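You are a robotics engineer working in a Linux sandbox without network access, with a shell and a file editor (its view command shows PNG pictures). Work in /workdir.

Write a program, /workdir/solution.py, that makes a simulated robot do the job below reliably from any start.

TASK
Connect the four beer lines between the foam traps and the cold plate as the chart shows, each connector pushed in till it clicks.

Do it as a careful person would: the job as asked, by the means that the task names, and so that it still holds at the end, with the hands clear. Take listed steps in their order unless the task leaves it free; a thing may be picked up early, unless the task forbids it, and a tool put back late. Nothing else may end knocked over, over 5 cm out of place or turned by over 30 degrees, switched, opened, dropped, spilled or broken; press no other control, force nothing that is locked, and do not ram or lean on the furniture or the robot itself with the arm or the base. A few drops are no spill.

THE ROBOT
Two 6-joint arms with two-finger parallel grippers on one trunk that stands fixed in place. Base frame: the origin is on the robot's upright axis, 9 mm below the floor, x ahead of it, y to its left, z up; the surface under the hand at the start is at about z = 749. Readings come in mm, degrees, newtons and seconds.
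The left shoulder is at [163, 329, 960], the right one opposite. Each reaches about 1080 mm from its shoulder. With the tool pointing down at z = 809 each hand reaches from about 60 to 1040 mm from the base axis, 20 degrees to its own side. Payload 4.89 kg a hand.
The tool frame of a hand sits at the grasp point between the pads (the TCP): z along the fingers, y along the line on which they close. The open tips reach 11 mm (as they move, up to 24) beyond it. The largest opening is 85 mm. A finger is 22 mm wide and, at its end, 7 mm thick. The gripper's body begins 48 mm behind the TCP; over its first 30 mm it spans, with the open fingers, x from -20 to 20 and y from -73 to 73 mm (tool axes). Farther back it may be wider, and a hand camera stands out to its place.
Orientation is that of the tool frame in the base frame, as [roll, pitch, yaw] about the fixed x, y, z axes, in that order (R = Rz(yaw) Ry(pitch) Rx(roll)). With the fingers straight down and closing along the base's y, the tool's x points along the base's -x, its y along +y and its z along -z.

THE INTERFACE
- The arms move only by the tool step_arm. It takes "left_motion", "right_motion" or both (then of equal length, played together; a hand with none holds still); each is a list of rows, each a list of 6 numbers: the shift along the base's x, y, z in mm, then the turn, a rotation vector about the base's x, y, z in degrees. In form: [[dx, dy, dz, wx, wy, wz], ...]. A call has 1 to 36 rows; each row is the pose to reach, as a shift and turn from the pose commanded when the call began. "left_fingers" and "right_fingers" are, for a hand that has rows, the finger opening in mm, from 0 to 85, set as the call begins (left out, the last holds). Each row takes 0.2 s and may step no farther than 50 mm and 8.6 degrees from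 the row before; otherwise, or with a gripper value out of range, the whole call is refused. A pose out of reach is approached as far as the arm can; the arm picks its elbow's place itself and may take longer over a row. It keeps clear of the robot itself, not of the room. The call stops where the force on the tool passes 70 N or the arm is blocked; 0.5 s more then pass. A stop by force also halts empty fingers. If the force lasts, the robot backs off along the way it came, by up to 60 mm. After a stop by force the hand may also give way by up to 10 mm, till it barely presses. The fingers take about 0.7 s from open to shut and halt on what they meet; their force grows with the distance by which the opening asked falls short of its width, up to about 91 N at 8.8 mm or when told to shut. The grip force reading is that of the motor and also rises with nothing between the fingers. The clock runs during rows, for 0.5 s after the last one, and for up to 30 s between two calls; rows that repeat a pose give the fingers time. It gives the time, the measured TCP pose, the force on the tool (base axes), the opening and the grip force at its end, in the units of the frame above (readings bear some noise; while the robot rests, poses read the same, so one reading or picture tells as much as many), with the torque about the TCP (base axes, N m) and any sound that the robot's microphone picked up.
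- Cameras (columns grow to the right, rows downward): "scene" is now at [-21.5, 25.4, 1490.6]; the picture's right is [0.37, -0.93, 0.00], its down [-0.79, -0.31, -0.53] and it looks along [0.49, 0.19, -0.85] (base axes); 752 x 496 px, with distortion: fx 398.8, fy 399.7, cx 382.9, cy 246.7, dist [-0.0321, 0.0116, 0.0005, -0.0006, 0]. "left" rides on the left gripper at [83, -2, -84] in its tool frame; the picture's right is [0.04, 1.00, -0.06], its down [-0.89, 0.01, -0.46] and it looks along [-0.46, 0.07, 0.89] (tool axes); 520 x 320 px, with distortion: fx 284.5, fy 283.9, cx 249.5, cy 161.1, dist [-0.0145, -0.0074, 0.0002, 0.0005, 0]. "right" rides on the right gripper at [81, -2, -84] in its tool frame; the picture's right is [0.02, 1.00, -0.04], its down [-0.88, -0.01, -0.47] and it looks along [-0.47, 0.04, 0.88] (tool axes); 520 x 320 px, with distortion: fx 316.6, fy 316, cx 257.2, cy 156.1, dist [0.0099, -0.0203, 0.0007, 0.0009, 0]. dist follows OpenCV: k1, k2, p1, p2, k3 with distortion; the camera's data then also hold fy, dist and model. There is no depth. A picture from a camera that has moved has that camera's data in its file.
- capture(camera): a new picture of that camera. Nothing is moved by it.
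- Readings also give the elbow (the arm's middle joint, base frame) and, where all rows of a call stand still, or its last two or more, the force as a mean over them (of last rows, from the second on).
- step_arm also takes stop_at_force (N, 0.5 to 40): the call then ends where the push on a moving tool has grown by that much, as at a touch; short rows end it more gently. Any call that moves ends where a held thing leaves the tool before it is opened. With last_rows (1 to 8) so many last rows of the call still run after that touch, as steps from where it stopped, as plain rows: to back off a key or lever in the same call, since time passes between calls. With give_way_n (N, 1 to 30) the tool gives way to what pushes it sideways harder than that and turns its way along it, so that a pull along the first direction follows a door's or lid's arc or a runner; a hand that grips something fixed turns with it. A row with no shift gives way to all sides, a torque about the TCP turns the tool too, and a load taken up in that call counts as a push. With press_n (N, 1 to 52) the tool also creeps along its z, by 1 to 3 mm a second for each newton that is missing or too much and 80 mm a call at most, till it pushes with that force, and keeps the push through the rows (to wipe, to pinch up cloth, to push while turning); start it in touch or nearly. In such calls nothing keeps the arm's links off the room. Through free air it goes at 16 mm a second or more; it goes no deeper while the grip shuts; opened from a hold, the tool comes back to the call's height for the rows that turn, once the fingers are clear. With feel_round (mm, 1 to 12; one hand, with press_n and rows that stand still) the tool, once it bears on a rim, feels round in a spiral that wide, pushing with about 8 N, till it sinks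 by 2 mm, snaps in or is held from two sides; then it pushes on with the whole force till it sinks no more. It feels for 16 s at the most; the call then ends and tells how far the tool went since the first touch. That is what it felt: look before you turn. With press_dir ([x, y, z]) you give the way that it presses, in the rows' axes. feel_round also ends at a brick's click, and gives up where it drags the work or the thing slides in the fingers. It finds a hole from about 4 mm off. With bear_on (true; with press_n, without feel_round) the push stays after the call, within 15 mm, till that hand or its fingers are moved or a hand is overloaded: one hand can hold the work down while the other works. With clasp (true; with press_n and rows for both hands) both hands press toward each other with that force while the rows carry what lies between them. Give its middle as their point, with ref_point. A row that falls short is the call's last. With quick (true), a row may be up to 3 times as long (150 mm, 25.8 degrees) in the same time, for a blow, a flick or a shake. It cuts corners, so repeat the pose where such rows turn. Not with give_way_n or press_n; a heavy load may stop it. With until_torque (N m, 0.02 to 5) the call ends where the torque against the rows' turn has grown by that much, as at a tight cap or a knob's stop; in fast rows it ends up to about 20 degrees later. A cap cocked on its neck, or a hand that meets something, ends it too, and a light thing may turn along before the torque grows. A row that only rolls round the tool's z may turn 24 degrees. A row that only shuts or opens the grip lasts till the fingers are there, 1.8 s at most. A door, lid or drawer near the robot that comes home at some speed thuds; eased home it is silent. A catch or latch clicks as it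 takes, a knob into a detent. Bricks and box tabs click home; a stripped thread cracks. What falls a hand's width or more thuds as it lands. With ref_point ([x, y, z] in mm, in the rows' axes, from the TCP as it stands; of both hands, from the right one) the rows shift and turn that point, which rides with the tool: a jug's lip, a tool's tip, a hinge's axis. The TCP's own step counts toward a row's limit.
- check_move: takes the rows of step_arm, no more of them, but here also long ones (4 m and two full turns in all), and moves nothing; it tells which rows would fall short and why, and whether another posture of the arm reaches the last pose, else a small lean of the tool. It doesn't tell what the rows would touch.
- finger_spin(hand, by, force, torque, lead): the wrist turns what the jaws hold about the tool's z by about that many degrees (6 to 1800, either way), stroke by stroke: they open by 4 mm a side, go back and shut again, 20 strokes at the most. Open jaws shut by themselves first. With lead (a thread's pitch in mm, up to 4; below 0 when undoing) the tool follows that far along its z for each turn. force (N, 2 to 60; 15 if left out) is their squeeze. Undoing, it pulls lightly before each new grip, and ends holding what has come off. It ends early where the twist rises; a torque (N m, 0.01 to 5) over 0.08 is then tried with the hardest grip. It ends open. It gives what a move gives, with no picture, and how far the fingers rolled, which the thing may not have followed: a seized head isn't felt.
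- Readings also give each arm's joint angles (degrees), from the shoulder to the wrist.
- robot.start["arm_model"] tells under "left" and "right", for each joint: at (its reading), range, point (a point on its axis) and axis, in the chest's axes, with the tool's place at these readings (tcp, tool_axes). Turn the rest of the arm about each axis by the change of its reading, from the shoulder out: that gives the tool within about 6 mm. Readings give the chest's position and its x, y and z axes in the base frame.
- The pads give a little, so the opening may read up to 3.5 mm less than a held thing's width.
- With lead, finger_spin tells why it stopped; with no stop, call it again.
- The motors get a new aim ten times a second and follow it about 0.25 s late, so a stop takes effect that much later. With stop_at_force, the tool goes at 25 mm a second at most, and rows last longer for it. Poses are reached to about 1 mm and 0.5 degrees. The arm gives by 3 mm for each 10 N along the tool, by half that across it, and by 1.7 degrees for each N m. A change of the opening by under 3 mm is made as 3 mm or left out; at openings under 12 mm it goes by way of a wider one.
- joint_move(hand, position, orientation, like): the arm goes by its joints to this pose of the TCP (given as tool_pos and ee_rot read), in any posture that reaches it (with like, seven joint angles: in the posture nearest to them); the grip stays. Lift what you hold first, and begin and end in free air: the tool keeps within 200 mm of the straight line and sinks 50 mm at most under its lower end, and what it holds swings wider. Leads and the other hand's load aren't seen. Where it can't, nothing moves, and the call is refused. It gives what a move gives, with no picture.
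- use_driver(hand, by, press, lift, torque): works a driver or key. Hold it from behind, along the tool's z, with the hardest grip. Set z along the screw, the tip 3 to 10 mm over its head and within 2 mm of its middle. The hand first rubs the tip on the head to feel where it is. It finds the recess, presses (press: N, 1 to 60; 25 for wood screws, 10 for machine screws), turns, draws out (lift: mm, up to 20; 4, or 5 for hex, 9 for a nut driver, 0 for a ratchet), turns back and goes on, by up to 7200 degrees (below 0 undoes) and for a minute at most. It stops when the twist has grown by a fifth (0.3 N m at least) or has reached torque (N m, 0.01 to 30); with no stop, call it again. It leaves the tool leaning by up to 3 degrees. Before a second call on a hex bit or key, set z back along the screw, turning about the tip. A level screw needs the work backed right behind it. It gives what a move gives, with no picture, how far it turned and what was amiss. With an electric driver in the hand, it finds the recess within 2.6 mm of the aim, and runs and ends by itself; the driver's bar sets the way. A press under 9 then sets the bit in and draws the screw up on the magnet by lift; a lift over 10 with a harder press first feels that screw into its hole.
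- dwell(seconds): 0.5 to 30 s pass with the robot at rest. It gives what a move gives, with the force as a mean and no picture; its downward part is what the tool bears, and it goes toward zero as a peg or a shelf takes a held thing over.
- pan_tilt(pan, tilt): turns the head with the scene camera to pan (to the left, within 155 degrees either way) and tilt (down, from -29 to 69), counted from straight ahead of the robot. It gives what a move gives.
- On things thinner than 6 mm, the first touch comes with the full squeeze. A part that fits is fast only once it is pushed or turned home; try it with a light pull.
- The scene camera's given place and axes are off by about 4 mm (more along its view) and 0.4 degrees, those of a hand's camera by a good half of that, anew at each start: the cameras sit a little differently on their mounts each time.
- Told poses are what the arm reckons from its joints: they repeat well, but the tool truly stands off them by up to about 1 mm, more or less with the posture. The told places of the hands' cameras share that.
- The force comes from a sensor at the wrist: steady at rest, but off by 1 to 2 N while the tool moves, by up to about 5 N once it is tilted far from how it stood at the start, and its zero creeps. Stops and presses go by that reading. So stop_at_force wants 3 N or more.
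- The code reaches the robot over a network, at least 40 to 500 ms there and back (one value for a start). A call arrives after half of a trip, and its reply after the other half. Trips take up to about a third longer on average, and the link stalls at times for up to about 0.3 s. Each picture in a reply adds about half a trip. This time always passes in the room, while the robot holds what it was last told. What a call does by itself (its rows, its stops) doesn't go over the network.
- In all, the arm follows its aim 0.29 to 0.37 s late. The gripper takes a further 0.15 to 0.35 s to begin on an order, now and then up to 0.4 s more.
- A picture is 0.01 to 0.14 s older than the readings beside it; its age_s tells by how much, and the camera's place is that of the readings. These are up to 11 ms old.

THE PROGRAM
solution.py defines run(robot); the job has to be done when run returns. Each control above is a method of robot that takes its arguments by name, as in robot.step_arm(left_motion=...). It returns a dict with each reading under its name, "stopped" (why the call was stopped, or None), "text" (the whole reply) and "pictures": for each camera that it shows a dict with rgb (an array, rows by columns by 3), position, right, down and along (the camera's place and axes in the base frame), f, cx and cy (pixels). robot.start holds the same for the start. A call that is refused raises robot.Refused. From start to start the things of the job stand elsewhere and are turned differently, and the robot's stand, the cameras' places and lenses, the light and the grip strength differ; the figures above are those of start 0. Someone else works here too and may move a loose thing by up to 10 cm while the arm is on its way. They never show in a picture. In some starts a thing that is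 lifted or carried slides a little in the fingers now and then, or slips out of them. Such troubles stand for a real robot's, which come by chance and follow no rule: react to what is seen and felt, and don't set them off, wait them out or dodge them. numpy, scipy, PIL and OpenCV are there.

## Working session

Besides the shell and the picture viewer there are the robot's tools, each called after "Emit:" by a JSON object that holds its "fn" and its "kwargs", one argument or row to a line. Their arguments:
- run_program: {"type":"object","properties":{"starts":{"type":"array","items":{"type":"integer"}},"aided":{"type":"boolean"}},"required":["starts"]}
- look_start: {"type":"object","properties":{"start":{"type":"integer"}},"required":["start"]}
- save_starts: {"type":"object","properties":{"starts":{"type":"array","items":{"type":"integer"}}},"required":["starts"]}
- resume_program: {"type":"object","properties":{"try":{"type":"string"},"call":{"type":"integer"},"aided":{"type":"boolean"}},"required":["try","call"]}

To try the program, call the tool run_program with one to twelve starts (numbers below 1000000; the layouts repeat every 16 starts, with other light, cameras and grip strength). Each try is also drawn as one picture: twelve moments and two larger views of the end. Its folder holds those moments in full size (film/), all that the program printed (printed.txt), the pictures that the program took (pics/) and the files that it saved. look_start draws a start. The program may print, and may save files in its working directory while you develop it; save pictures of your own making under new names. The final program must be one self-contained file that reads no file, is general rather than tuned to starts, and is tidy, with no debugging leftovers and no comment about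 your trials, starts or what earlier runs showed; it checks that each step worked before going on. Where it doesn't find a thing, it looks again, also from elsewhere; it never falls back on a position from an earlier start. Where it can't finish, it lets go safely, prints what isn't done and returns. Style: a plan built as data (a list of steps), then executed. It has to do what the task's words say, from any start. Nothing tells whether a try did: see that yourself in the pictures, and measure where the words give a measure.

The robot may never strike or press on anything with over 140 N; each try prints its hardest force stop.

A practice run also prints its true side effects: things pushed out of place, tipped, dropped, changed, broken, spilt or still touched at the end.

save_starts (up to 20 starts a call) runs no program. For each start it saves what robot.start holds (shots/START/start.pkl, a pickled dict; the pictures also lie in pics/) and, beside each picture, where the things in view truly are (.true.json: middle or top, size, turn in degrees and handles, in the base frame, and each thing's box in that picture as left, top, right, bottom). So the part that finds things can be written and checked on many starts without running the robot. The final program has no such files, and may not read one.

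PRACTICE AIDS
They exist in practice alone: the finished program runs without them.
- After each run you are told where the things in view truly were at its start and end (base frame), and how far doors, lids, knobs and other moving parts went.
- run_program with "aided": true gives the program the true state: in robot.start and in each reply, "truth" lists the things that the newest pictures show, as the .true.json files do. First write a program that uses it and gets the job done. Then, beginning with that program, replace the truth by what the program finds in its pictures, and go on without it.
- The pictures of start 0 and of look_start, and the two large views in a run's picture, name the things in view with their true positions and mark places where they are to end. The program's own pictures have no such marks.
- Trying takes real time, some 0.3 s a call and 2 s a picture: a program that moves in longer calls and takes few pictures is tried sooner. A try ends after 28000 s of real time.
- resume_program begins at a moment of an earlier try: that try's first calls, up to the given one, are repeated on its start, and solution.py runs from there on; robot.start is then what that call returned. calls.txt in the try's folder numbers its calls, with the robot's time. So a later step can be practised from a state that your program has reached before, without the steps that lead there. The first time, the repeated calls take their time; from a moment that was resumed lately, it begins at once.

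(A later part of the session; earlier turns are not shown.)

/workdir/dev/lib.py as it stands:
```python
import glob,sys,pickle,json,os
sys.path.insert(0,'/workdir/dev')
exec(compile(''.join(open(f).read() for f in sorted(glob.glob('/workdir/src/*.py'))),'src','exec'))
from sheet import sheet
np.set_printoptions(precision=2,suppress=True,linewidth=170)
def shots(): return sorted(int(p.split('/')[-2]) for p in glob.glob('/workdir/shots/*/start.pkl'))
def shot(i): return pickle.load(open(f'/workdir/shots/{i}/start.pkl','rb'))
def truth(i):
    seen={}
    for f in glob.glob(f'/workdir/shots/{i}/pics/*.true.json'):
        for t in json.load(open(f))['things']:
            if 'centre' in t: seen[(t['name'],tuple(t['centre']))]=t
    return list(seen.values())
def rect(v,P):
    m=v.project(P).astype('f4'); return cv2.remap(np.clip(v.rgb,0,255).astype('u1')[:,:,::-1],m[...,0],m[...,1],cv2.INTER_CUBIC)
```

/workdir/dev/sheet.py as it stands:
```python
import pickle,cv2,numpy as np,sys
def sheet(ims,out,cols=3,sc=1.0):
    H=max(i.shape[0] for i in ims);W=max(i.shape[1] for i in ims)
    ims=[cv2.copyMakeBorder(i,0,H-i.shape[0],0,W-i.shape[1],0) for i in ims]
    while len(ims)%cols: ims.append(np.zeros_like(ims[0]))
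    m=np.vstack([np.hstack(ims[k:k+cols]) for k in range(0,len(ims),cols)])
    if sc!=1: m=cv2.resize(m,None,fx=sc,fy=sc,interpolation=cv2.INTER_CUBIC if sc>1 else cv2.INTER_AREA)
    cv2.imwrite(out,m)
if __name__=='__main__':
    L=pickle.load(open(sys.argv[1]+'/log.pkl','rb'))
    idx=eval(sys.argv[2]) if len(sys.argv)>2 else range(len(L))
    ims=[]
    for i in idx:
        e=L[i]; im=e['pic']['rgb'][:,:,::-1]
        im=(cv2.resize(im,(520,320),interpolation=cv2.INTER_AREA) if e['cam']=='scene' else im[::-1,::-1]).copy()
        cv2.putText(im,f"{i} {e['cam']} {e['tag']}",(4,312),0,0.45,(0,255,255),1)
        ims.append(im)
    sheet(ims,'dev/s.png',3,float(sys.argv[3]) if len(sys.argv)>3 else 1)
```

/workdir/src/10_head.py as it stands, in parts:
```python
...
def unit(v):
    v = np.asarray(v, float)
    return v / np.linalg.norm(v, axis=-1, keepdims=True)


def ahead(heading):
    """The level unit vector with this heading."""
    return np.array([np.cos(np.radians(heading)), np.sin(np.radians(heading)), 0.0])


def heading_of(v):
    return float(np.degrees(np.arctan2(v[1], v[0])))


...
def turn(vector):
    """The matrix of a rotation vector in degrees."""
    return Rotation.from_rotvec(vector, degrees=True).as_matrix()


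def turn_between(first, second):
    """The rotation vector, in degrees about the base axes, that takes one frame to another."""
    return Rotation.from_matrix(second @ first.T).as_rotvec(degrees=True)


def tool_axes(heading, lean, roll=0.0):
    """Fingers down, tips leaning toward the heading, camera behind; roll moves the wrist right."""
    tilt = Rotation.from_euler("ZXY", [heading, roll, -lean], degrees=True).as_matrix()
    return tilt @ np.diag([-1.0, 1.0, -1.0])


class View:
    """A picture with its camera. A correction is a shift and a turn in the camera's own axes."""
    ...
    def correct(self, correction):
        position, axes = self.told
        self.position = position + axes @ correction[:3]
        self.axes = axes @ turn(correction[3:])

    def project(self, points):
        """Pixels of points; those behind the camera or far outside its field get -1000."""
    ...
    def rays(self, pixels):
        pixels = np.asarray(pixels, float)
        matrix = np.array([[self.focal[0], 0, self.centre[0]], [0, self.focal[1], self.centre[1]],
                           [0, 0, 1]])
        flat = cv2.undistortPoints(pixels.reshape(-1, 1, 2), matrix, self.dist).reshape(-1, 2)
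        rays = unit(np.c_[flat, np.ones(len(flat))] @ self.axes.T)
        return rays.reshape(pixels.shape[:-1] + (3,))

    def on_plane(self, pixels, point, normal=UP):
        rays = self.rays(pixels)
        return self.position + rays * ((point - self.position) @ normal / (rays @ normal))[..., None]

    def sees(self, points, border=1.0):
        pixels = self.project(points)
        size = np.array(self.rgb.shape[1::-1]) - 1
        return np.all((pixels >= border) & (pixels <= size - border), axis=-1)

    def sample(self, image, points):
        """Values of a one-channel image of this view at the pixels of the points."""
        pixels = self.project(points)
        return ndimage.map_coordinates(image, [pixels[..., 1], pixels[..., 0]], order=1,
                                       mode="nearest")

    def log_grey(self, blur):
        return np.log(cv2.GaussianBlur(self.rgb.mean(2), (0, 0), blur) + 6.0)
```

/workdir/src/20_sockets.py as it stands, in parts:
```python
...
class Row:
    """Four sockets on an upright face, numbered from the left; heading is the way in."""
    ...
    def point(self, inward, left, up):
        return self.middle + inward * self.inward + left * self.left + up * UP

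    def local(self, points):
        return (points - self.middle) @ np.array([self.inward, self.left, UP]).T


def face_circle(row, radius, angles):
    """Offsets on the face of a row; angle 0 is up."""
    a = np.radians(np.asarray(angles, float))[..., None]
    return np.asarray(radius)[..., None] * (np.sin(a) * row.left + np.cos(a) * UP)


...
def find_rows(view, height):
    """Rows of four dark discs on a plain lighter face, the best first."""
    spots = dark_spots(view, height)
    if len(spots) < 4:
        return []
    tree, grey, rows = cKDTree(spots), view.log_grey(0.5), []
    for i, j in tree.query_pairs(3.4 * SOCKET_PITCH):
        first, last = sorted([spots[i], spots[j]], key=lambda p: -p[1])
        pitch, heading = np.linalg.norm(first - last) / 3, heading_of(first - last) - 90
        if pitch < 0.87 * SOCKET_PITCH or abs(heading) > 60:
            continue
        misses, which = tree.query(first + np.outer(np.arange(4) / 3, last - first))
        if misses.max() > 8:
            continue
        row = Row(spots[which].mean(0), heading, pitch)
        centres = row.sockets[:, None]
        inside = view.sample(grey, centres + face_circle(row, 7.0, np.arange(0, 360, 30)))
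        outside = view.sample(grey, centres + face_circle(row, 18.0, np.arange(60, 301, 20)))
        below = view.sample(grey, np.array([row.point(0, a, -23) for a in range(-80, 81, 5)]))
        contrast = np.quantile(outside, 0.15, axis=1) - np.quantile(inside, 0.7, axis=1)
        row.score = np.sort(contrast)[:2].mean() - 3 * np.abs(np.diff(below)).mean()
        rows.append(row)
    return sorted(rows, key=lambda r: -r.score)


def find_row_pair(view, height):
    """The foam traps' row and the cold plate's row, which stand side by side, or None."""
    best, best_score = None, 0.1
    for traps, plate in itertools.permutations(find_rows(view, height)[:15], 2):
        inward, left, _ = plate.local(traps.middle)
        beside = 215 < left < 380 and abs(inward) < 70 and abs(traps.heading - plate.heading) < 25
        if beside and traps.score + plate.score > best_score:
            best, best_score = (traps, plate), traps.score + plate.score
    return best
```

View /workdir/dev/s.png

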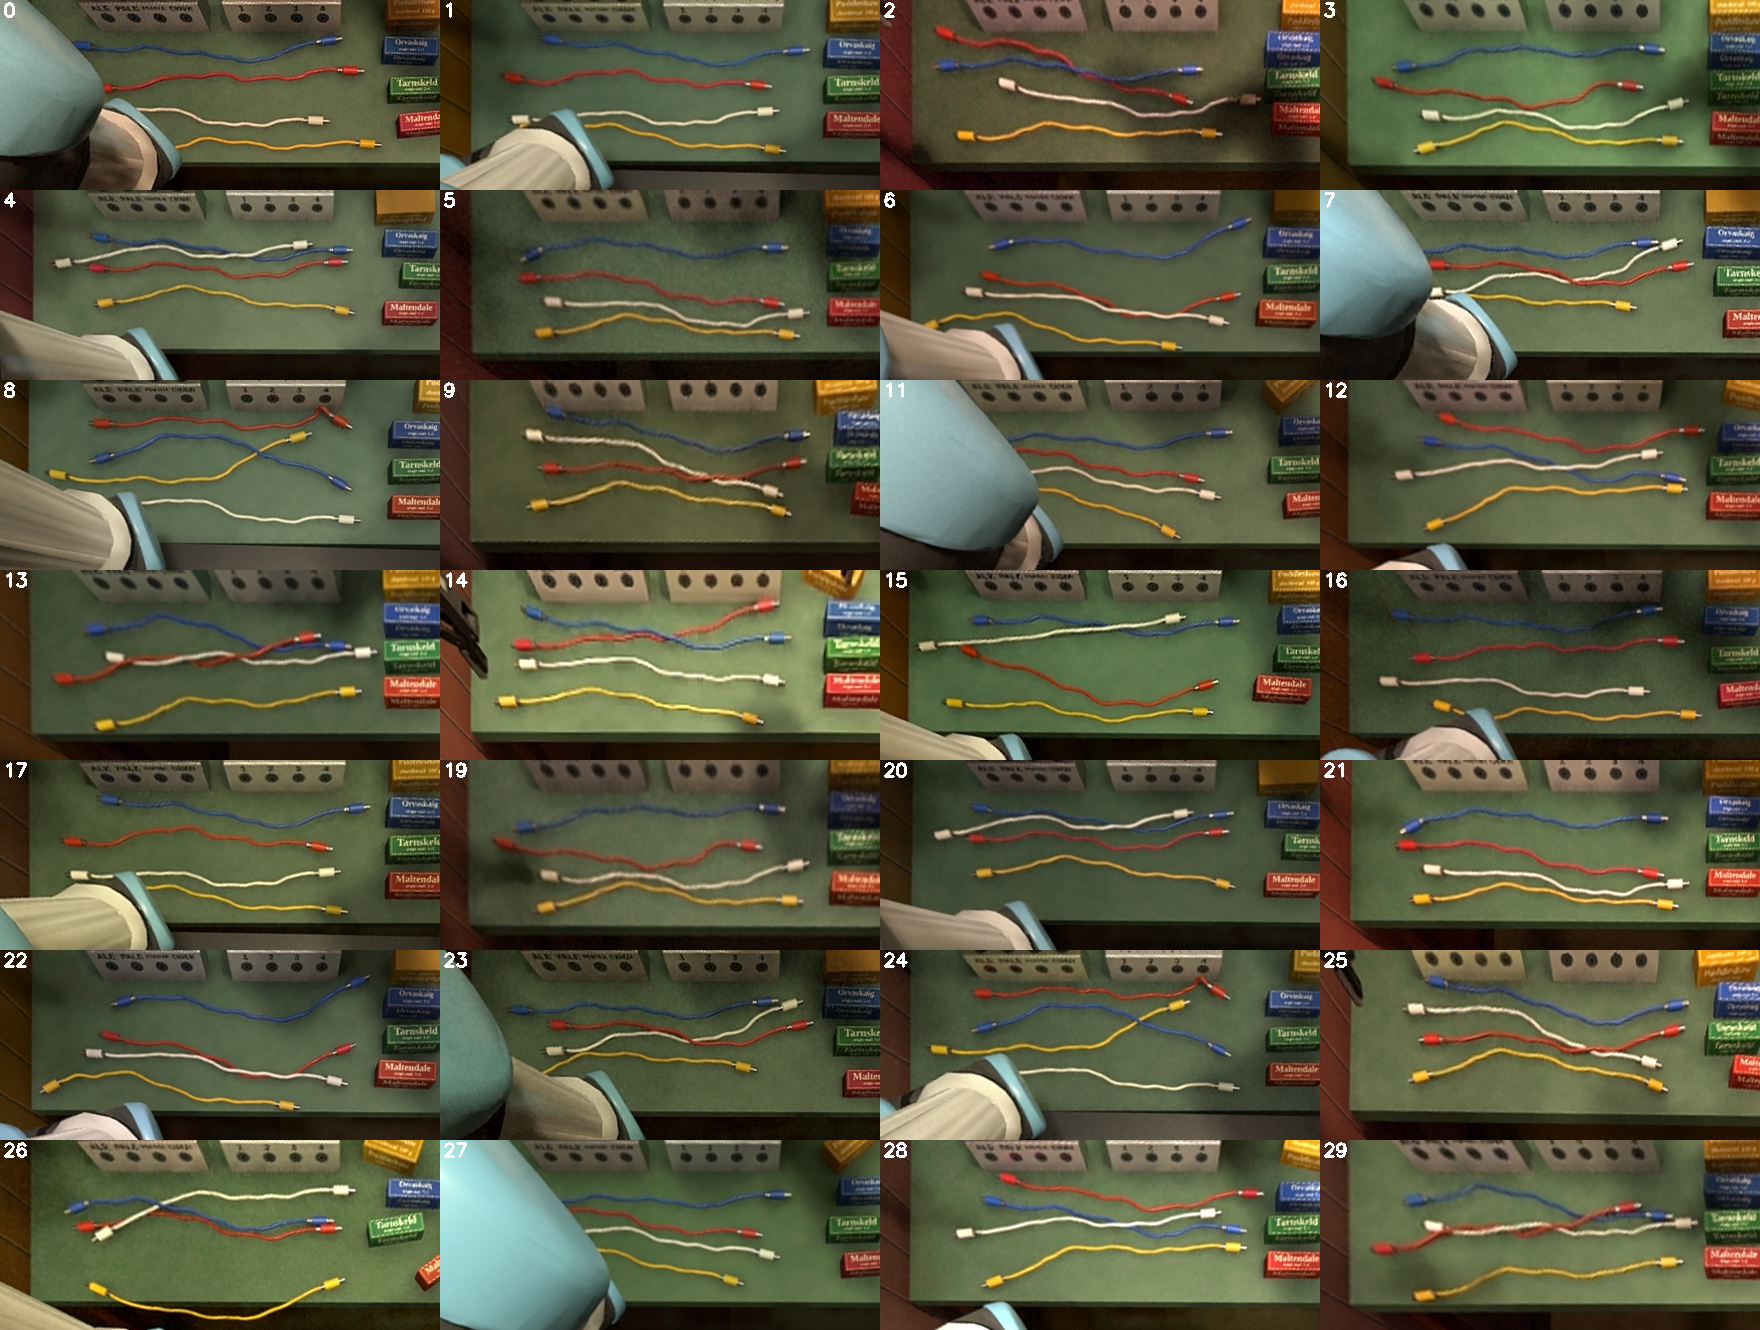

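View /workdir/dev/s2.png

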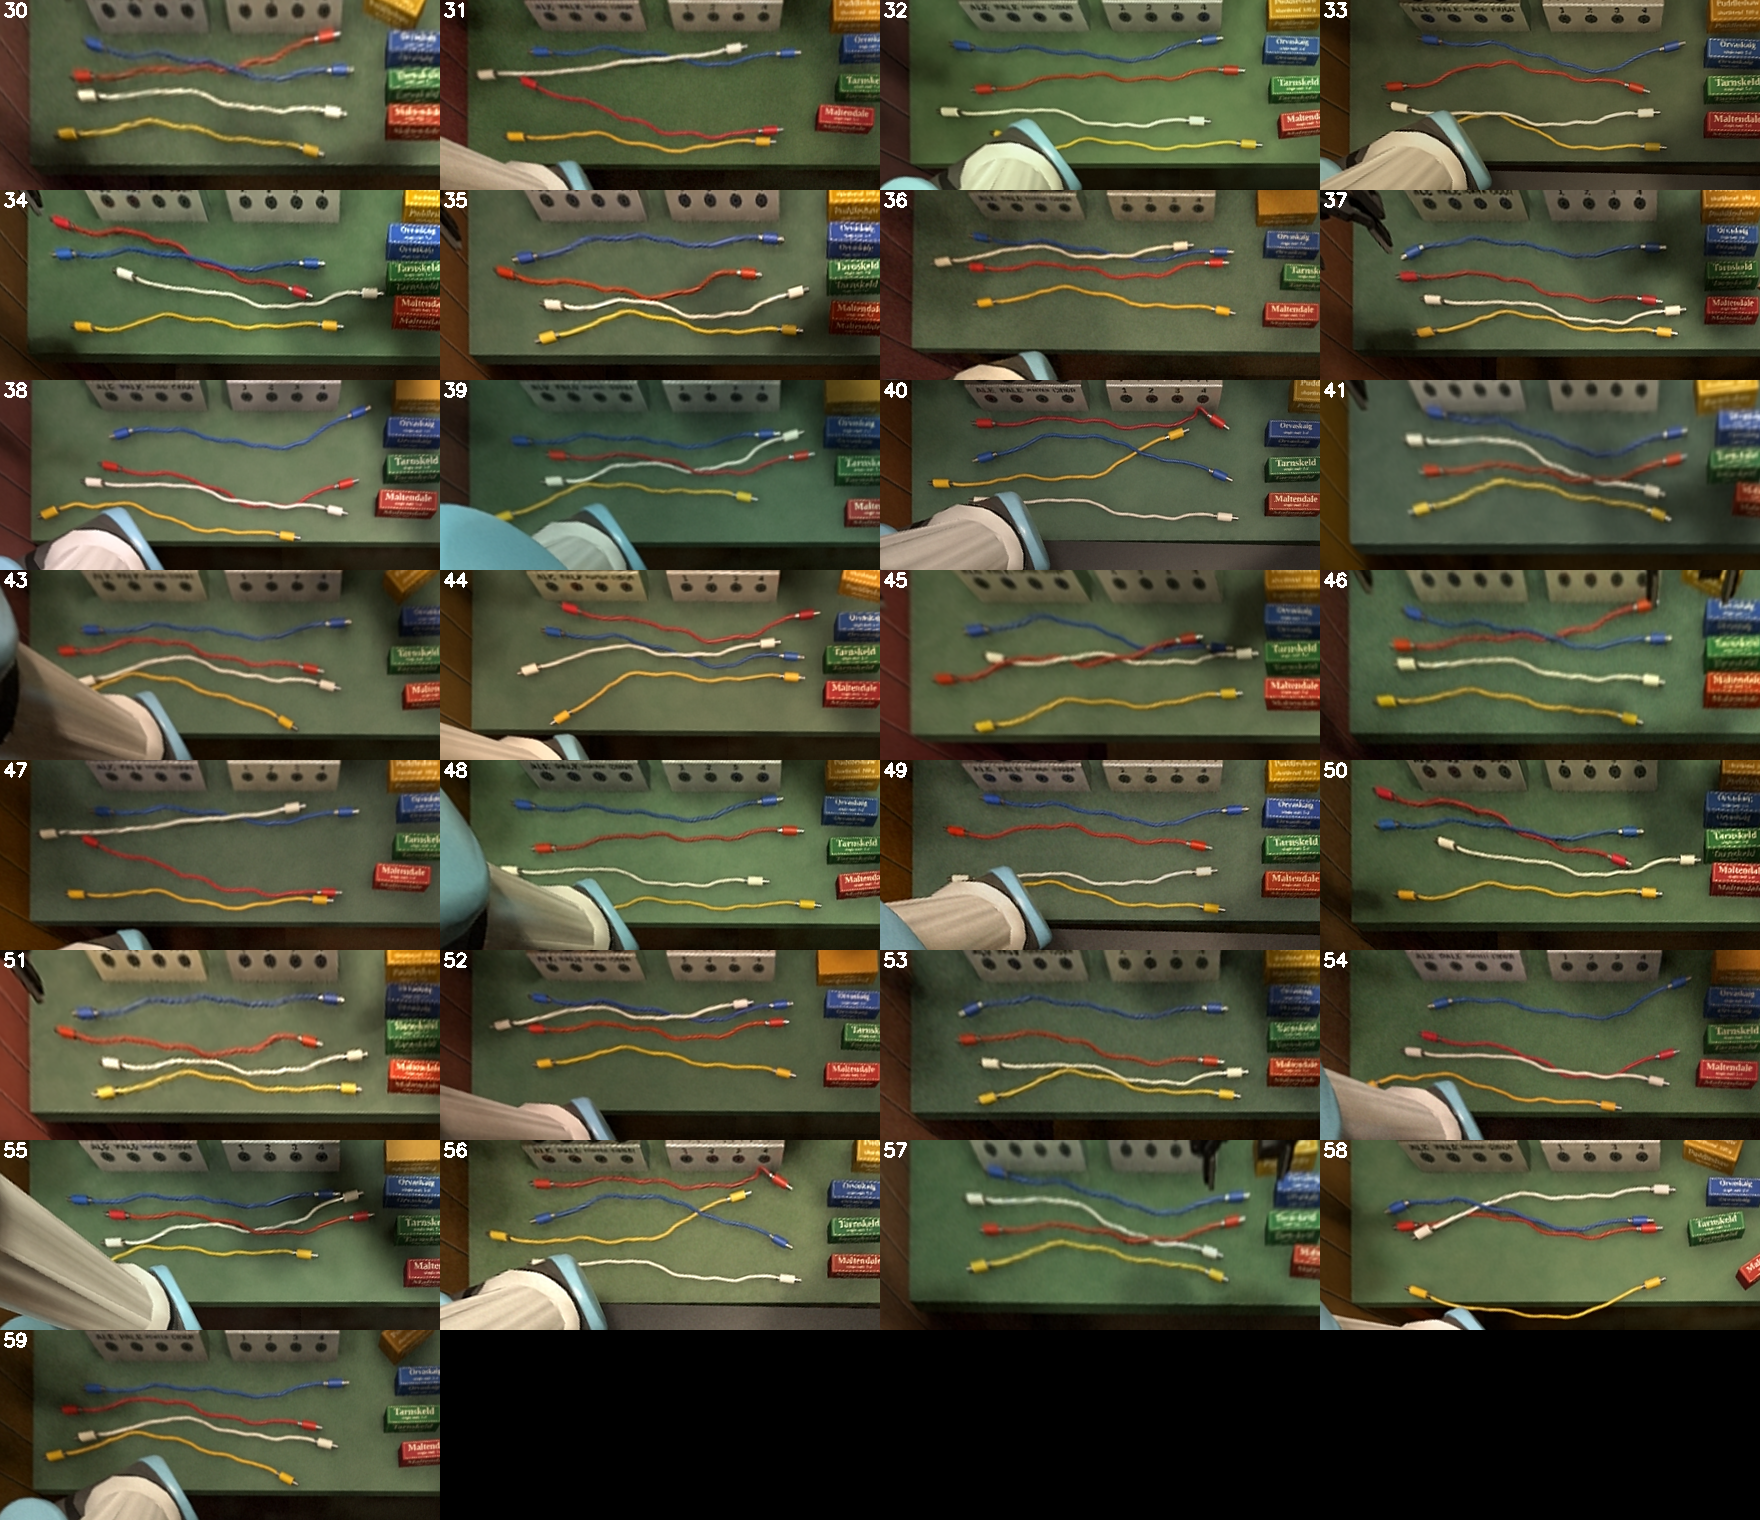

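```bash
cd /workdir; cat > dev/wall.py <<'E'
from lib import *
rows=pickle.load(open('dev/rows.pkl','rb'))
def rig(i):
    (a,_),(b,_)=rows[i]; return Row((a+b)/2,heading_of(a-b)-90)
A=np.zeros((3,3));B=np.zeros(3)
for i,uv in [(14,(218,184)),(13,(381,36)),(15,(334,6)),(9,(334,102)),(3,(334,41)),(7,(341,9)),(5,(368,32))]:
    v=View(shot(i)['pictures']['scene']); r=rig(i); p=r.local(v.position); d=unit(r.local(v.position+v.rays(np.array(uv,float)))-p)
    M=np.eye(3)-np.outer(d,d);A+=M;B+=M@p
P=np.linalg.solve(A,B);print('corner',P)
for i,uv in [(13,(0,275)),(3,(100,178)),(14,(0,440))]:
    v=View(shot(i)['pictures']['scene']); r=rig(i); print(r.local(v.on_plane(np.array(uv,float),r.middle+P[2]*UP)))
for i in rows:
    if i>31: break
    r=rig(i); s=shot(i)
    print(i,'base',r.local(np.array([60,420,0]))[:2].round(),'L',r.local(np.array(s['left_tool_pos'])).round(),'R',r.local(np.array(s['right_tool_pos'])).round(),[ (r.local(np.array(t['centre'])).round(),t.get('size'),t.get('tilt'),round(t['yaw']+90-r.heading)) for t in truth(i) if t['name']=='line chart'],[t['size'] for t in truth(i) if 'conn' in t['name']][:1])
E
python3 dev/wall.py
```

```text
corner [424.28 393.95 252.95]
[-804.64  281.75  252.95]
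[-392.61  524.17  252.95]
[-598.6   367.45  252.95]
0 base [-430.  177.] L [-108.  325.  308.] R [ -27. -211.  294.] [] [[16.0, 16.0, 52.0]]
1 base [-395.  226.] L [-88. 223. 240.] R [  96. -209.  265.] [(array([ 284., -108.,  101.]), [448.0, 205.0, 283.0], 0, -1)] [[16.0, 16.0, 52.0]]
2 base [-824.  185.] L [-295.  223.  262.] R [-228. -251.  284.] [] [[15.0, 15.0, 50.0]]
3 base [-889.  166.] L [-319.  243.  293.] R [-184. -290.  247.] [] [[15.0, 15.0, 50.0]]
4 base [-457.  190.] L [-75. 250. 220.] R [  51. -186.  273.] [] []
5 base [-753.  188.] L [-163.  219.  310.] R [ -59. -230.  264.] [] [[16.0, 16.0, 51.0]]
6 base [-457.  230.] L [-76. 258. 272.] R [   6. -265.  240.] [] []
7 base [-449.  157.] L [-100.  266.  318.] R [  12. -288.  270.] [] [[16.0, 16.0, 51.0]]
8 base [-386.  256.] L [ 36. 255. 233.] R [  14. -118.  315.] [(array([233., -14., 102.]), [450.0, 206.0, 284.0], 0, -2)] [[16.0, 16.0, 51.0]]
9 base [-869.  229.] L [-367.  208.  325.] R [-210. -368.  293.] [] [[15.0, 15.0, 49.0]]
11 base [-444.  182.] L [-127.  293.  337.] R [ -75. -260.  311.] [] [[16.0, 16.0, 50.0]]
12 base [-494.  230.] L [-172.  213.  286.] R [ -90. -232.  332.] [] [[15.0, 15.0, 50.0]]
13 base [-892.  -59.] L [-401.  112.  310.] R [ -79. -279.  266.] [] [[16.0, 16.0, 52.0]]
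14 base [-821.  245.] L [-430.  185.  290.] R [-320. -336.  296.] [] [[16.0, 16.0, 52.0]]
15 base [-478.  246.] L [-55. 251. 243.] R [  17. -164.  294.] [(array([241., -10.,  87.]), [400.0, 184.0, 253.0], 0, 16)] [[15.0, 15.0, 49.0]]
16 base [-446.  170.] L [-132.  161.  315.] R [-133. -185.  290.] [] [[16.0, 16.0, 52.0]]
17 base [-413.  228.] L [-68. 238. 265.] R [  81. -166.  297.] [(array([ 269., -101.,  101.]), [448.0, 205.0, 283.0], 0, -1)] [[16.0, 16.0, 52.0]]
19 base [-883.  175.] L [-242.  156.  257.] R [-104. -335.  235.] [] [[15.0, 15.0, 50.0]]
20 base [-450.  203.] L [-62. 257. 296.] R [ -30. -233.  320.] [] []
21 base [-736.  203.] L [-137.  256.  313.] R [ -51. -308.  275.] [] [[16.0, 16.0, 51.0]]
22 base [-453.  240.] L [-119.  188.  298.] R [ -80. -251.  318.] [] []
23 base [-446.  165.] L [-60. 226. 332.] R [ -73. -219.  299.] [] [[16.0, 16.0, 51.0]]
24 base [-377.  235.] L [-63. 226. 294.] R [ 114. -208.  236.] [(array([244., -29., 102.]), [450.0, 206.0, 284.0], 0, -1)] [[16.0, 16.0, 51.0]]
25 base [-866.  263.] L [-387.  200.  288.] R [-334. -317.  323.] [] [[15.0, 15.0, 49.0]]
26 base [-526.  165.] L [-45. 239. 239.] R [  19. -190.  306.] [] [[16.0, 16.0, 52.0]]
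27 base [-427.  198.] L [-112.  296.  237.] R [ -57. -207.  321.] [] [[16.0, 16.0, 50.0]]
28 base [-475.  239.] L [-160.  228.  321.] R [  16. -179.  276.] [] [[15.0, 15.0, 50.0]]
29 base [-893.  -64.] L [-303.   76.  332.] R [-140. -333.  319.] [] [[16.0, 16.0, 52.0]]
30 base [-830.  231.] L [-296.  158.  274.] R [-308. -256.  327.] [] [[16.0, 16.0, 52.0]]
31 base [-486.  236.] L [-72. 253. 230.] R [  12. -174.  240.] [(array([234., -17.,  87.]), [400.0, 184.0, 253.0], 0, 17)] [[15.0, 15.0, 49.0]]
```

```bash
cd /workdir; cat >> src/20_sockets.py <<'E'
def socket_pixel(view, row, guess):
    """The pixel of a socket's centre, from a circle fitted to its rim, or None if it is hidden."""
    grey = view.log_grey(0.7)
    angles = np.arange(0, 360, 7.5)
    spokes = np.c_[np.sin(np.radians(angles)), np.cos(np.radians(angles)), np.ones(len(angles))]
    centre, radius = np.array(guess, float), SOCKET_RADIUS * row.pitch / SOCKET_PITCH
    for reach in (5.0, 3.0, 2.0):
        radii = radius + np.arange(-reach, reach, 0.1)
        points = centre + face_circle(row, radii[None], angles[:, None])
        if not view.sees(points).all():
            return None
        slope = ndimage.gaussian_filter1d(view.sample(grey, points), 5, axis=1, order=1)
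        rim = radii[slope.argmax(1)]
        fit = least_squares(lambda c: spokes @ c - rim, [0, 0, radius], loss="cauchy", f_scale=0.3)
        centre, radius = centre + fit.x[0] * row.left + fit.x[1] * UP, fit.x[2]
    round_enough = np.mean(np.abs(fit.fun) < 0.7) > 0.7
    return view.project(centre) if round_enough and 8.5 < radius < 14 else None


def fit_row(sightings, row):
    """The row and the camera's correction that best explain (view, socket, pixel) sightings."""
    views = {id(view): view for view, _, _ in sightings}.values()
    spread = np.array([2.0, 2.0, 3.0, 0.25, 0.25, 0.25])

    def misfit(x):
        for view in views:
            view.correct(x[5:])
        sockets = Row(x[:3], x[3], x[4]).sockets
        errors = [(view.project(sockets[k]) - pixel) / 0.4 for view, k, pixel in sightings]
        return np.concatenate(errors + [x[5:] / spread])

    start = np.r_[row.middle, row.heading, row.pitch, np.zeros(6)]
    fit = least_squares(misfit, least_squares(misfit, start).x, loss="soft_l1", f_scale=2.0)
    error = 0.4 * np.median(np.abs(fit.fun[:-6]))
    return Row(fit.x[:3], fit.x[3], fit.x[4]), fit.x[5:], error


E
sed -i 's/pitch < 0.87 \* SOCKET_PITCH/pitch < 0.82 * SOCKET_PITCH/; s/3.4 \* SOCKET_PITCH/3.5 * SOCKET_PITCH/' src/20_sockets.py
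python3 - <<'E'
s=open('/workdir/src/20_sockets.py').read()
s=s.replace('''    best, best_score = None, 0.1
    for traps, plate in itertools.permutations(find_rows(view, height)[:15], 2):''','''    best, best_score = None, 0.0
    for traps, plate in itertools.permutations(find_rows(view, height), 2):''')
s=s.replace('''    return sorted(rows, key=lambda r: -r.score)''','''    return sorted((row for row in rows if row.score > 0.25), key=lambda row: -row.score)''')
open('/workdir/src/20_sockets.py','w').write(s)
E
cat > src/50_arms.py <<'E'
# ---------------------------------------------------------------------------------------- arms

@dataclass
class Pose:
    position: np.ndarray
    axes: np.ndarray

    def shifted(self, shift):
        return Pose(self.position + shift, self.axes)

    def to_base(self, points):
        return np.asarray(points, float) @ self.axes.T + self.position

    def to_tool(self, points):
        return (np.asarray(points, float) - self.position) @ self.axes

    def toward(self, other, share):
        return Pose(self.position + share * (other.position - self.position),
                    turn(share * turn_between(self.axes, other.axes)) @ self.axes)

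    def row_to(self, other):
        return np.r_[other.position - self.position, turn_between(self.axes, other.axes)].tolist()


def pose_with(axes, tool_point, place):
    """The pose with these axes that brings a point of the tool frame to a place."""
    return Pose(place - axes @ np.asarray(tool_point, float), axes)


class Linkage:
    """Where an arm's wrist stands for a pose of its tool, from the robot's arm model."""

    def __init__(self, model, chest):
        points = np.array(model["point"]) + chest
        tcp, tool_z = np.array(model["tcp"]) + chest, np.array(model["tool_axes"][2])
        self.base = points[0]
        self.hand_length = (tcp - points[5]) @ tool_z
        centre = tcp - self.hand_length * tool_z
        self.wrist_length = np.linalg.norm(centre - points[5])
        across = np.array(model["axis"][1])
        across *= np.sign(across @ np.cross(UP, centre - self.base))
        self.wrist_offset = (centre - self.base) @ across
        self.forearm_offset = (points[4] - self.base) @ across
        self.length = sum(np.linalg.norm(np.cross(points[b] - points[a], across))
                          for a, b in ((1, 3), (3, 4)))

    def wrist(self, pose):
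        """The wrist's centre and the end of the forearm."""
        centre = pose.position - self.hand_length * pose.axes[:, 2]
        radius = max(np.hypot(*(centre - self.base)[:2]), abs(self.wrist_offset))
        heading = heading_of(centre - self.base) - np.degrees(np.arcsin(self.wrist_offset / radius))
        across = ahead(heading + 90)
        forward = unit(np.cross(pose.axes[:, 2], across))
        return centre, (centre - self.wrist_length * forward
                        + (self.forearm_offset - self.wrist_offset) * across)

    def reaches(self, pose):
        """Neither folded against its own base nor stretched straight."""
        centre, forearm = self.wrist(pose)
        return (np.hypot(*(centre - self.base)[:2]) > 292
                and np.linalg.norm(forearm - self.base) < self.length - 6)


class Arms:
    """Moves the hands through poses and keeps the newest readings and sounds."""

    def __init__(self, robot):
        self.robot, self.reading, self.sounds = robot, robot.start, []
        self.aim = {hand: self.pose(hand) for hand in HANDS}
        self.correction = {camera: np.zeros(6) for camera in HANDS + ("scene",)}
        chest = np.array(robot.start["chest position"])
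        self.linkage = {hand: Linkage(robot.start["arm_model"][hand], chest) for hand in HANDS}
        self.eye = {hand: self.pose(hand).to_tool(robot.start["pictures"][hand]["position"])
                    for hand in HANDS}

    def pose(self, hand):
        axes = Rotation.from_euler("xyz", self.reading[hand + "_ee_rot"], degrees=True)
        return Pose(np.array(self.reading[hand + "_tool_pos"], float), axes.as_matrix())

    def force(self, hand):
        return np.array(self.reading[hand + "_ft_force"], float)

    def gap(self, hand):
        return float(self.reading[hand + "_finger_gap"])

    def look(self, camera):
        picture = self.robot.capture(camera=camera)["pictures"][camera]
        return View(picture, self.correction[camera])

    def viewpoint(self, hand, target, axes, distance, angle=17.0):
        """The pose whose camera sees the target this far off, this many degrees from the tool's z."""
        sight = np.array([-np.sin(np.radians(angle)), 0.0, np.cos(np.radians(angle))])
        return pose_with(axes, self.eye[hand] + distance * sight, target)

    def can_follow(self, hand, path):
        rows = [self.aim[hand].row_to(pose) for pose in path]
        try:
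            return "short" not in self.robot.check_move(**{hand + "_motion": rows})["text"]
        except self.robot.Refused:
            return False

    def move(self, paths, fingers=None, step=40.0, **options):
        """Take each hand through its poses, in step with the other. Gives why it stopped, or None."""
        rows = {hand: [] for hand in paths}
        last = {hand: self.aim[hand] for hand in paths}
        for leg in zip(*paths.values()):
            goals = dict(zip(paths, leg))
            spans = np.array([last[hand].row_to(goal) for hand, goal in goals.items()])
            count = int(np.ceil(max(np.linalg.norm(spans[:, :3], axis=1).max() / step,
                                    np.linalg.norm(spans[:, 3:], axis=1).max() / 7.0, 1.0)))
            for hand, goal in goals.items():
                rows[hand] += [last[hand].toward(goal, (i + 1) / count) for i in range(count)]
            last = goals
        options.update({hand + "_fingers": float(gap) for hand, gap in (fingers or {}).items()})
        for first in range(0, len(next(iter(rows.values()))), 24):
            stopped = self.play({hand: rows[hand][first:first + 24] for hand in rows}, options)
            if stopped:
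                return stopped
        return None

    def play(self, rows, options):
        motions = {hand + "_motion": [self.aim[hand].row_to(pose) for pose in poses]
                   for hand, poses in rows.items()}
        self.reading = self.robot.step_arm(**motions, **options)
        if self.reading.get("heard"):
            self.sounds.append(str(self.reading["heard"]))
        stopped = self.reading["stopped"]
        for hand, poses in rows.items():
            self.aim[hand] = self.pose(hand) if stopped else poses[-1]
        return stopped

    def go(self, hand, *path, fingers=None, **options):
        return self.move({hand: path}, None if fingers is None else {hand: fingers}, **options)

    def set_fingers(self, hand, gap):
        self.go(hand, self.aim[hand], fingers=gap)

    def settle(self, hand, goal):
        """In free air, take out what is left between the measured pose and the goal."""
        for _ in range(3):
            error = np.array(self.pose(hand).row_to(goal))
            if np.linalg.norm(error[:3]) < 0.4 and np.linalg.norm(error[3:]) < 0.6:
                break
            aim = self.aim[hand]
            self.go(hand, Pose(aim.position + 0.8 * error[:3], turn(0.6 * error[3:]) @ aim.axes))
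        self.aim[hand] = self.pose(hand)


E
cat > src/70_job.py <<'E'
LEAN = 11.0


class Job:
    def __init__(self, robot):
        self.robot, self.arms = robot, Arms(robot)
        self.rows = {}

    @property
    def rig(self):
        traps, plate = (self.rows[hand].middle for hand in HANDS)
        return Row((traps + plate) / 2, heading_of(traps - plate) - 90)

    def find_rig(self):
        height = TABLE_GUESS + SOCKET_HEIGHT
        pair = find_row_pair(View(self.robot.start["pictures"]["scene"]), height)
        if pair is None:
            self.arms.move({hand: [self.arms.aim[hand].shifted(150 * UP)] for hand in HANDS})
            pair = find_row_pair(self.arms.look("scene"), height)
        self.rows = dict(zip(HANDS, pair))

    def ok(self, hand, pose):
        link = self.arms.linkage[hand]
        return link.reaches(pose) and self.rig.local(link.wrist(pose)[1])[1] < 305

    def overview_pose(self, hand):
        rig, side = self.rig, 1 if hand == "left" else -1
        for left in (200, 160, 120):
            for lean in (-17, -10, -3, 4):
                pose = self.arms.viewpoint(hand, rig.point(-150, side * left, -SOCKET_HEIGHT), tool_axes(rig.heading, lean), 410)
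                if self.ok(hand, pose):
                    return pose

    def park(self):
        self.arms.move({hand: [self.overview_pose(hand)] for hand in HANDS}, {hand: 20 for hand in HANDS})

    def measure_row(self, hand):
        row, sightings = self.rows[hand], []
        stands = [(0, 11, 0, 300), (40, 11, 0, 300), (-40, 11, 0, 300), (0, 11, 25, 320), (0, 11, -25, 320), (0,32,0,330), (30,20,20,300),
                  (0, 11, 0, 215)]
        for yaw, lean, roll, distance in stands:
            for left in (0, -50, 50, -100):
                pose = self.arms.viewpoint(hand, row.point(0, left, 0), tool_axes(row.heading + yaw, lean, roll), distance, 29 if lean<30 else 14)
                if self.ok(hand, pose) and self.arms.can_follow(hand, [pose]):
                    break
            else:
                print('skip', hand, yaw, lean, roll)
                continue
            self.arms.go(hand, pose)
            view = self.arms.look(hand)
            seen = [r for r in find_rows(view, row.middle[2]) if np.linalg.norm(r.middle - row.middle) < 35] if len(sightings) < 7 else [row]
            if seen:
                pixels = [socket_pixel(view, seen[0], socket) for socket in seen[0].sockets]
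                sightings += [(view, k, pixel) for k, pixel in enumerate(pixels) if pixel is not None]
            if len(sightings) >= 7:
                row, self.arms.correction[hand], error = fit_row(sightings, row)
                print(hand, len(sightings), row, self.arms.correction[hand].round(2), round(error, 2))
        self.rows[hand] = row
        self.arms.go(hand, self.arms.aim[hand].shifted(80 * UP), self.overview_pose(hand))


def run(robot):
    job = Job(robot); DEV['job'] = job
    job.find_rig()
    job.park()
    for hand in HANDS:
        job.measure_row(hand)
    for hand in HANDS:
        DEV['tag'] = 'over'; job.arms.look(hand)
    rig = job.rig
    DEV['tag'] = 'chart'
    job.arms.look('scene')
    for lean in (22, 30):
        pose = job.arms.viewpoint('right', rig.point(260, -70, 130), tool_axes(rig.heading, lean), 430, 22)
        if job.ok('right', pose) and job.arms.can_follow('right', [pose]):
            job.arms.go('right', pose); job.arms.look('right')
            break
    job.park()
    DEV['tag'] = 'wall'
    for up,left in ((150,150),(330,150)):
        pose = Pose(rig.point(-110, left, up), tool_axes(rig.heading + 90, 45))
        job.arms.go('right', job.overview_pose('right').shifted(-150*rig.left))
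        if job.arms.can_follow('left', [pose]):
            job.arms.go('left', pose); job.arms.look('left')
E
cat > dev/devwrap.py <<'E'


# ---- development wrapper
import pickle as _pk, sys as _sys, traceback as _tb, builtins as _bi
DEV = {'tag': ''}
np.set_printoptions(precision=1, suppress=True, linewidth=200)
_out = open('out.txt', 'w')
def print(*a, **k):
    _bi.print(f"[{DEV.get('n',0)}]", *a, file=_out, flush=True)
class _Proxy:
    def __init__(s, r):
        s._r = r; s.start = r.start; s.Refused = r.Refused; s.log = []; s.calls = []; s.last = r.start
    def __getattr__(s, name):
        f = getattr(s._r, name)
        def call(**kw):
            DEV['n'] = DEV.get('n', 0) + 1
            r = f(**kw)
            st = []; fr = _sys._getframe(1)
            while fr and fr.f_code.co_name != 'run':
                st.append(fr.f_code.co_name); fr = fr.f_back
            st = [x for x in st if x not in ('look', 'play', 'move', 'go') and x[0] != '<']
            if name == 'capture':
                job = DEV.get('job'); c = kw['camera']; DEV['truth'] = r.get('truth')
                s.log.append(dict(tag=f"#{DEV['n']} {DEV['tag']} " + '/'.join(st[:2]), kind=DEV['tag'], stack=st, n=DEV['n'], cam=c, pic=r['pictures'][c], truth=r.get('truth'), ctx=DEV.get('ctx'),
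                                  corr=job.arms.correction[c].copy() if job else np.zeros(6),
                                  read={k: v for k, v in s.last.items() if k not in ('pictures', 'arm_model', 'truth', 'text')}))
            elif 'left_tool_pos' in r:
                s.last = r
                s.calls.append(dict(n=DEV['n'], name=name, stack=st, kw={k: (v[-1] if 'motion' in k else v) for k, v in kw.items()},
                                    read={k: v for k, v in r.items() if k not in ('pictures', 'arm_model', 'truth', 'text')}))
            return r
        return call
_init = Job.__init__
def _job_init(self, *a, **k):
    _init(self, *a, **k); DEV['job'] = self
Job.__init__ = _job_init
_run = run
def run(robot):
    p = _Proxy(robot)
    try:
        _run(p)
    except Exception:
        print('CRASH', _tb.format_exc()); _bi.print('CRASH')
    job = DEV.get('job')
    _pk.dump(p.log, open('log.pkl', 'wb'))
    _pk.dump(dict(calls=p.calls, rows={h: (r.middle, r.heading, r.pitch) for h, r in job.rows.items()}, corr=job.arms.correction,
                  table=getattr(job, 'table', None), chart=getattr(job, 'chart', None)), open('info.pkl', 'wb'))
E
cat > build.sh <<'E'
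#!/bin/sh
cd /workdir; cat src/*.py > solution.py; [ "$1" = final ] || cat dev/devwrap.py >> solution.py; python3 -m py_compile solution.py; rm -rf __pycache__; wc -l solution.py
E
chmod +x build.sh; ./build.sh
```

```text
534 solution.py
```

Emit:
{"fn": "run_program", "kwargs": {
  "starts": [8,13,9],
  "aided": true
}}

```text
start 8: the program ran to its end; ended at 55 s after 60 calls; force stops 0; side effects: none; picture: runs/009_start8/film.png
truly, at the start (base frame, mm): red beer line middle [424.0, 174.0, 736.0]; red connector middle [413.0, 418.0, 739.0], turned 0.0 degrees; red connector middle [426.0, -52.0, 742.0], turned 8.0 degrees; yellow beer line middle [323.0, 260.0, 735.0]; yellow connector middle [310.0, 503.0, 739.0], turned 171.0 degrees; yellow connector middle [395.0, 29.0, 739.0], turned 17.0 degrees; blue beer line middle [368.0, 179.0, 737.0]; blue connector middle [344.0, 415.0, 739.0], turned 18.0 degrees; blue connector middle [306.0, -55.0, 739.0], turned 151.0 degrees; white beer line middle [249.0, 174.0, 735.0]; white connector middle [236.0, -70.0, 739.0], turned -6.0 degrees; line chart middle [686.0, 168.0, 873.0], turned -90.0 degrees; whisky box middle [399.0, -200.0, 749.0], turned -90.0 degrees; whisky box middle [329.0, -201.0, 749.0], turned -87.0 degrees
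truly, at the end (base frame, mm): red beer line middle [424.0, 174.0, 736.0]; red connector middle [413.0, 418.0, 739.0], turned 0.0 degrees; red connector middle [426.0, -52.0, 742.0], turned 8.0 degrees; yellow beer line middle [323.0, 260.0, 735.0]; yellow connector middle [310.0, 503.0, 739.0], turned 171.0 degrees; yellow connector middle [395.0, 29.0, 739.0], turned 17.0 degrees; blue beer line middle [368.0, 179.0, 737.0]; blue connector middle [344.0, 415.0, 739.0], turned 18.0 degrees; blue connector middle [306.0, -55.0, 739.0], turned 151.0 degrees; white beer line middle [249.0, 174.0, 735.0]; white connector middle [255.0, 419.0, 739.0], turned -178.0 degrees; white connector middle [236.0, -70.0, 739.0], turned -6.0 degrees; whisky box middle [329.0, -201.0, 749.0], turned -87.0 degrees; whisky box middle [399.0, -200.0, 749.0], turned -90.0 degrees; whisky box middle [259.0, -203.0, 749.0], turned -89.0 degrees; shortbread box middle [479.0, -250.0, 750.0], turned -91.0 degrees

start 13: the program ran to its end; ended at 67 s after 66 calls; force stops 0; side effects: none; picture: runs/009_start13/film.png
truly, at the start (base frame, mm): red beer line middle [772.0, 125.0, 740.0]; red connector middle [864.0, 352.0, 739.0], turned 137.0 degrees; red connector middle [685.0, -104.0, 739.0], turned 147.0 degrees; yellow beer line middle [659.0, 103.0, 735.0]; yellow connector middle [745.0, 331.0, 739.0], turned 161.0 degrees; yellow connector middle [552.0, -118.0, 739.0], turned -31.0 degrees; blue beer line middle [790.0, 45.0, 735.0]; blue connector middle [917.0, 249.0, 739.0], turned 158.0 degrees; blue connector middle [640.0, -148.0, 739.0], turned -36.0 degrees; white beer line middle [721.0, 34.0, 736.0]; white connector middle [848.0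, 244.0, 739.0], turned 140.0 degrees; white connector middle [603.0, -184.0, 739.0], turned -27.0 degrees; whisky box middle [597.0, -295.0, 749.0], turned -122.0 degrees; whisky box middle [537.0, -259.0, 749.0], turned -119.0 degrees; shortbread box middle [665.0, -336.0, 748.0], turned -119.0 degrees; whisky box middle [477.0, -223.0, 749.0], turned -121.0 degrees
truly, at the end (base frame, mm): red beer line middle [772.0, 125.0, 740.0]; red connector middle [864.0, 352.0, 739.0], turned 137.0 degrees; red connector middle [685.0, -104.0, 739.0], turned 147.0 degrees; yellow beer line middle [659.0, 103.0, 735.0]; yellow connector middle [745.0, 331.0, 739.0], turned 161.0 degrees; yellow connector middle [552.0, -118.0, 739.0], turned -31.0 degrees; blue beer line middle [790.0, 45.0, 735.0]; blue connector middle [917.0, 249.0, 739.0], turned 158.0 degrees; blue connector middle [640.0, -148.0, 739.0], turned -36.0 degrees; white beer line middle [721.0, 34.0, 736.0]; white connector middle [848.0, 244.0, 739.0], turned 140.0 degrees; white connector middle [603.0, -184.0, 739.0], turned -27.0 degrees; whisky box middle [537.0, -259.0, 749.0], turned -119.0 degrees; whisky box middle [597.0, -295.0, 749.0], turned -122.0 degrees; whisky box middle [477.0, -223.0, 749.0], turned -121.0 degrees; shortbread box middle [665.0, -336.0, 748.0], turned -119.0 degrees

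start 9: the program ran to its end; ended at 74 s after 60 calls; force stops 0; side effects: none; picture: runs/009_start9/film.png
truly, at the start (base frame, mm): red beer line middle [760.0, 45.0, 753.0]; red connector middle [800.0, 286.0, 755.0], turned -8.0 degrees; red connector middle [739.0, -197.0, 755.0], turned 180.0 degrees; yellow beer line middle [718.0, 81.0, 751.0]; yellow connector middle [730.0, 321.0, 755.0], turned -1.0 degrees; yellow connector middle [648.0, -153.0, 755.0], turned 156.0 degrees; blue beer line middle [833.0, 28.0, 751.0]; blue connector middle [910.0, 261.0, 755.0], turned 159.0 degrees; blue connector middle [793.0, -210.0, 755.0], turned -173.0 degrees; white beer line middle [792.0, 79.0, 751.0]; white connector middle [870.0, 309.0, 755.0], turned 167.0 degrees; white connector middle [688.0, -143.0, 755.0], turned -33.0 degrees; whisky box middle [631.0, -348.0, 765.0], turned -103.0 degrees; whisky box middle [706.0, -309.0, 765.0], turned -97.0 degrees; whisky box middle [777.0, -336.0, 765.0], turned -98.0 degrees; shortbread box middle [862.0, -314.0, 765.0], turned -92.0 degrees
truly, at the end (base frame, mm): red beer line middle [760.0, 45.0, 753.0]; red connector middle [800.0, 286.0, 755.0], turned -8.0 degrees; red connector middle [739.0, -197.0, 755.0], turned 180.0 degrees; yellow beer line middle [718.0, 81.0, 751.0]; yellow connector middle [648.0, -153.0, 755.0], turned 156.0 degrees; blue beer line middle [833.0, 28.0, 751.0]; blue connector middle [910.0, 261.0, 755.0], turned 159.0 degrees; blue connector middle [793.0, -210.0, 755.0], turned -173.0 degrees; white beer line middle [792.0, 79.0, 751.0]; white connector middle [870.0, 309.0, 755.0], turned 167.0 degrees; white connector middle [688.0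, -143.0, 755.0], turned -33.0 degrees; whisky box middle [706.0, -309.0, 765.0], turned -97.0 degrees; whisky box middle [777.0, -336.0, 765.0], turned -98.0 degrees; shortbread box middle [862.0, -314.0, 765.0], turned -92.0 degrees; whisky box middle [631.0, -348.0, 765.0], turned -103.0 degrees; brown carton left top flap middle [789.0, -481.0, 756.0], turned to 0.0 degrees (shut 90.0, open 0.0)
truly, parts that move: brown carton left top flap turns from 90 (shut) to 0 (open) degrees: 0 at the start, 0 to 0 on the way, 0 at the end
```

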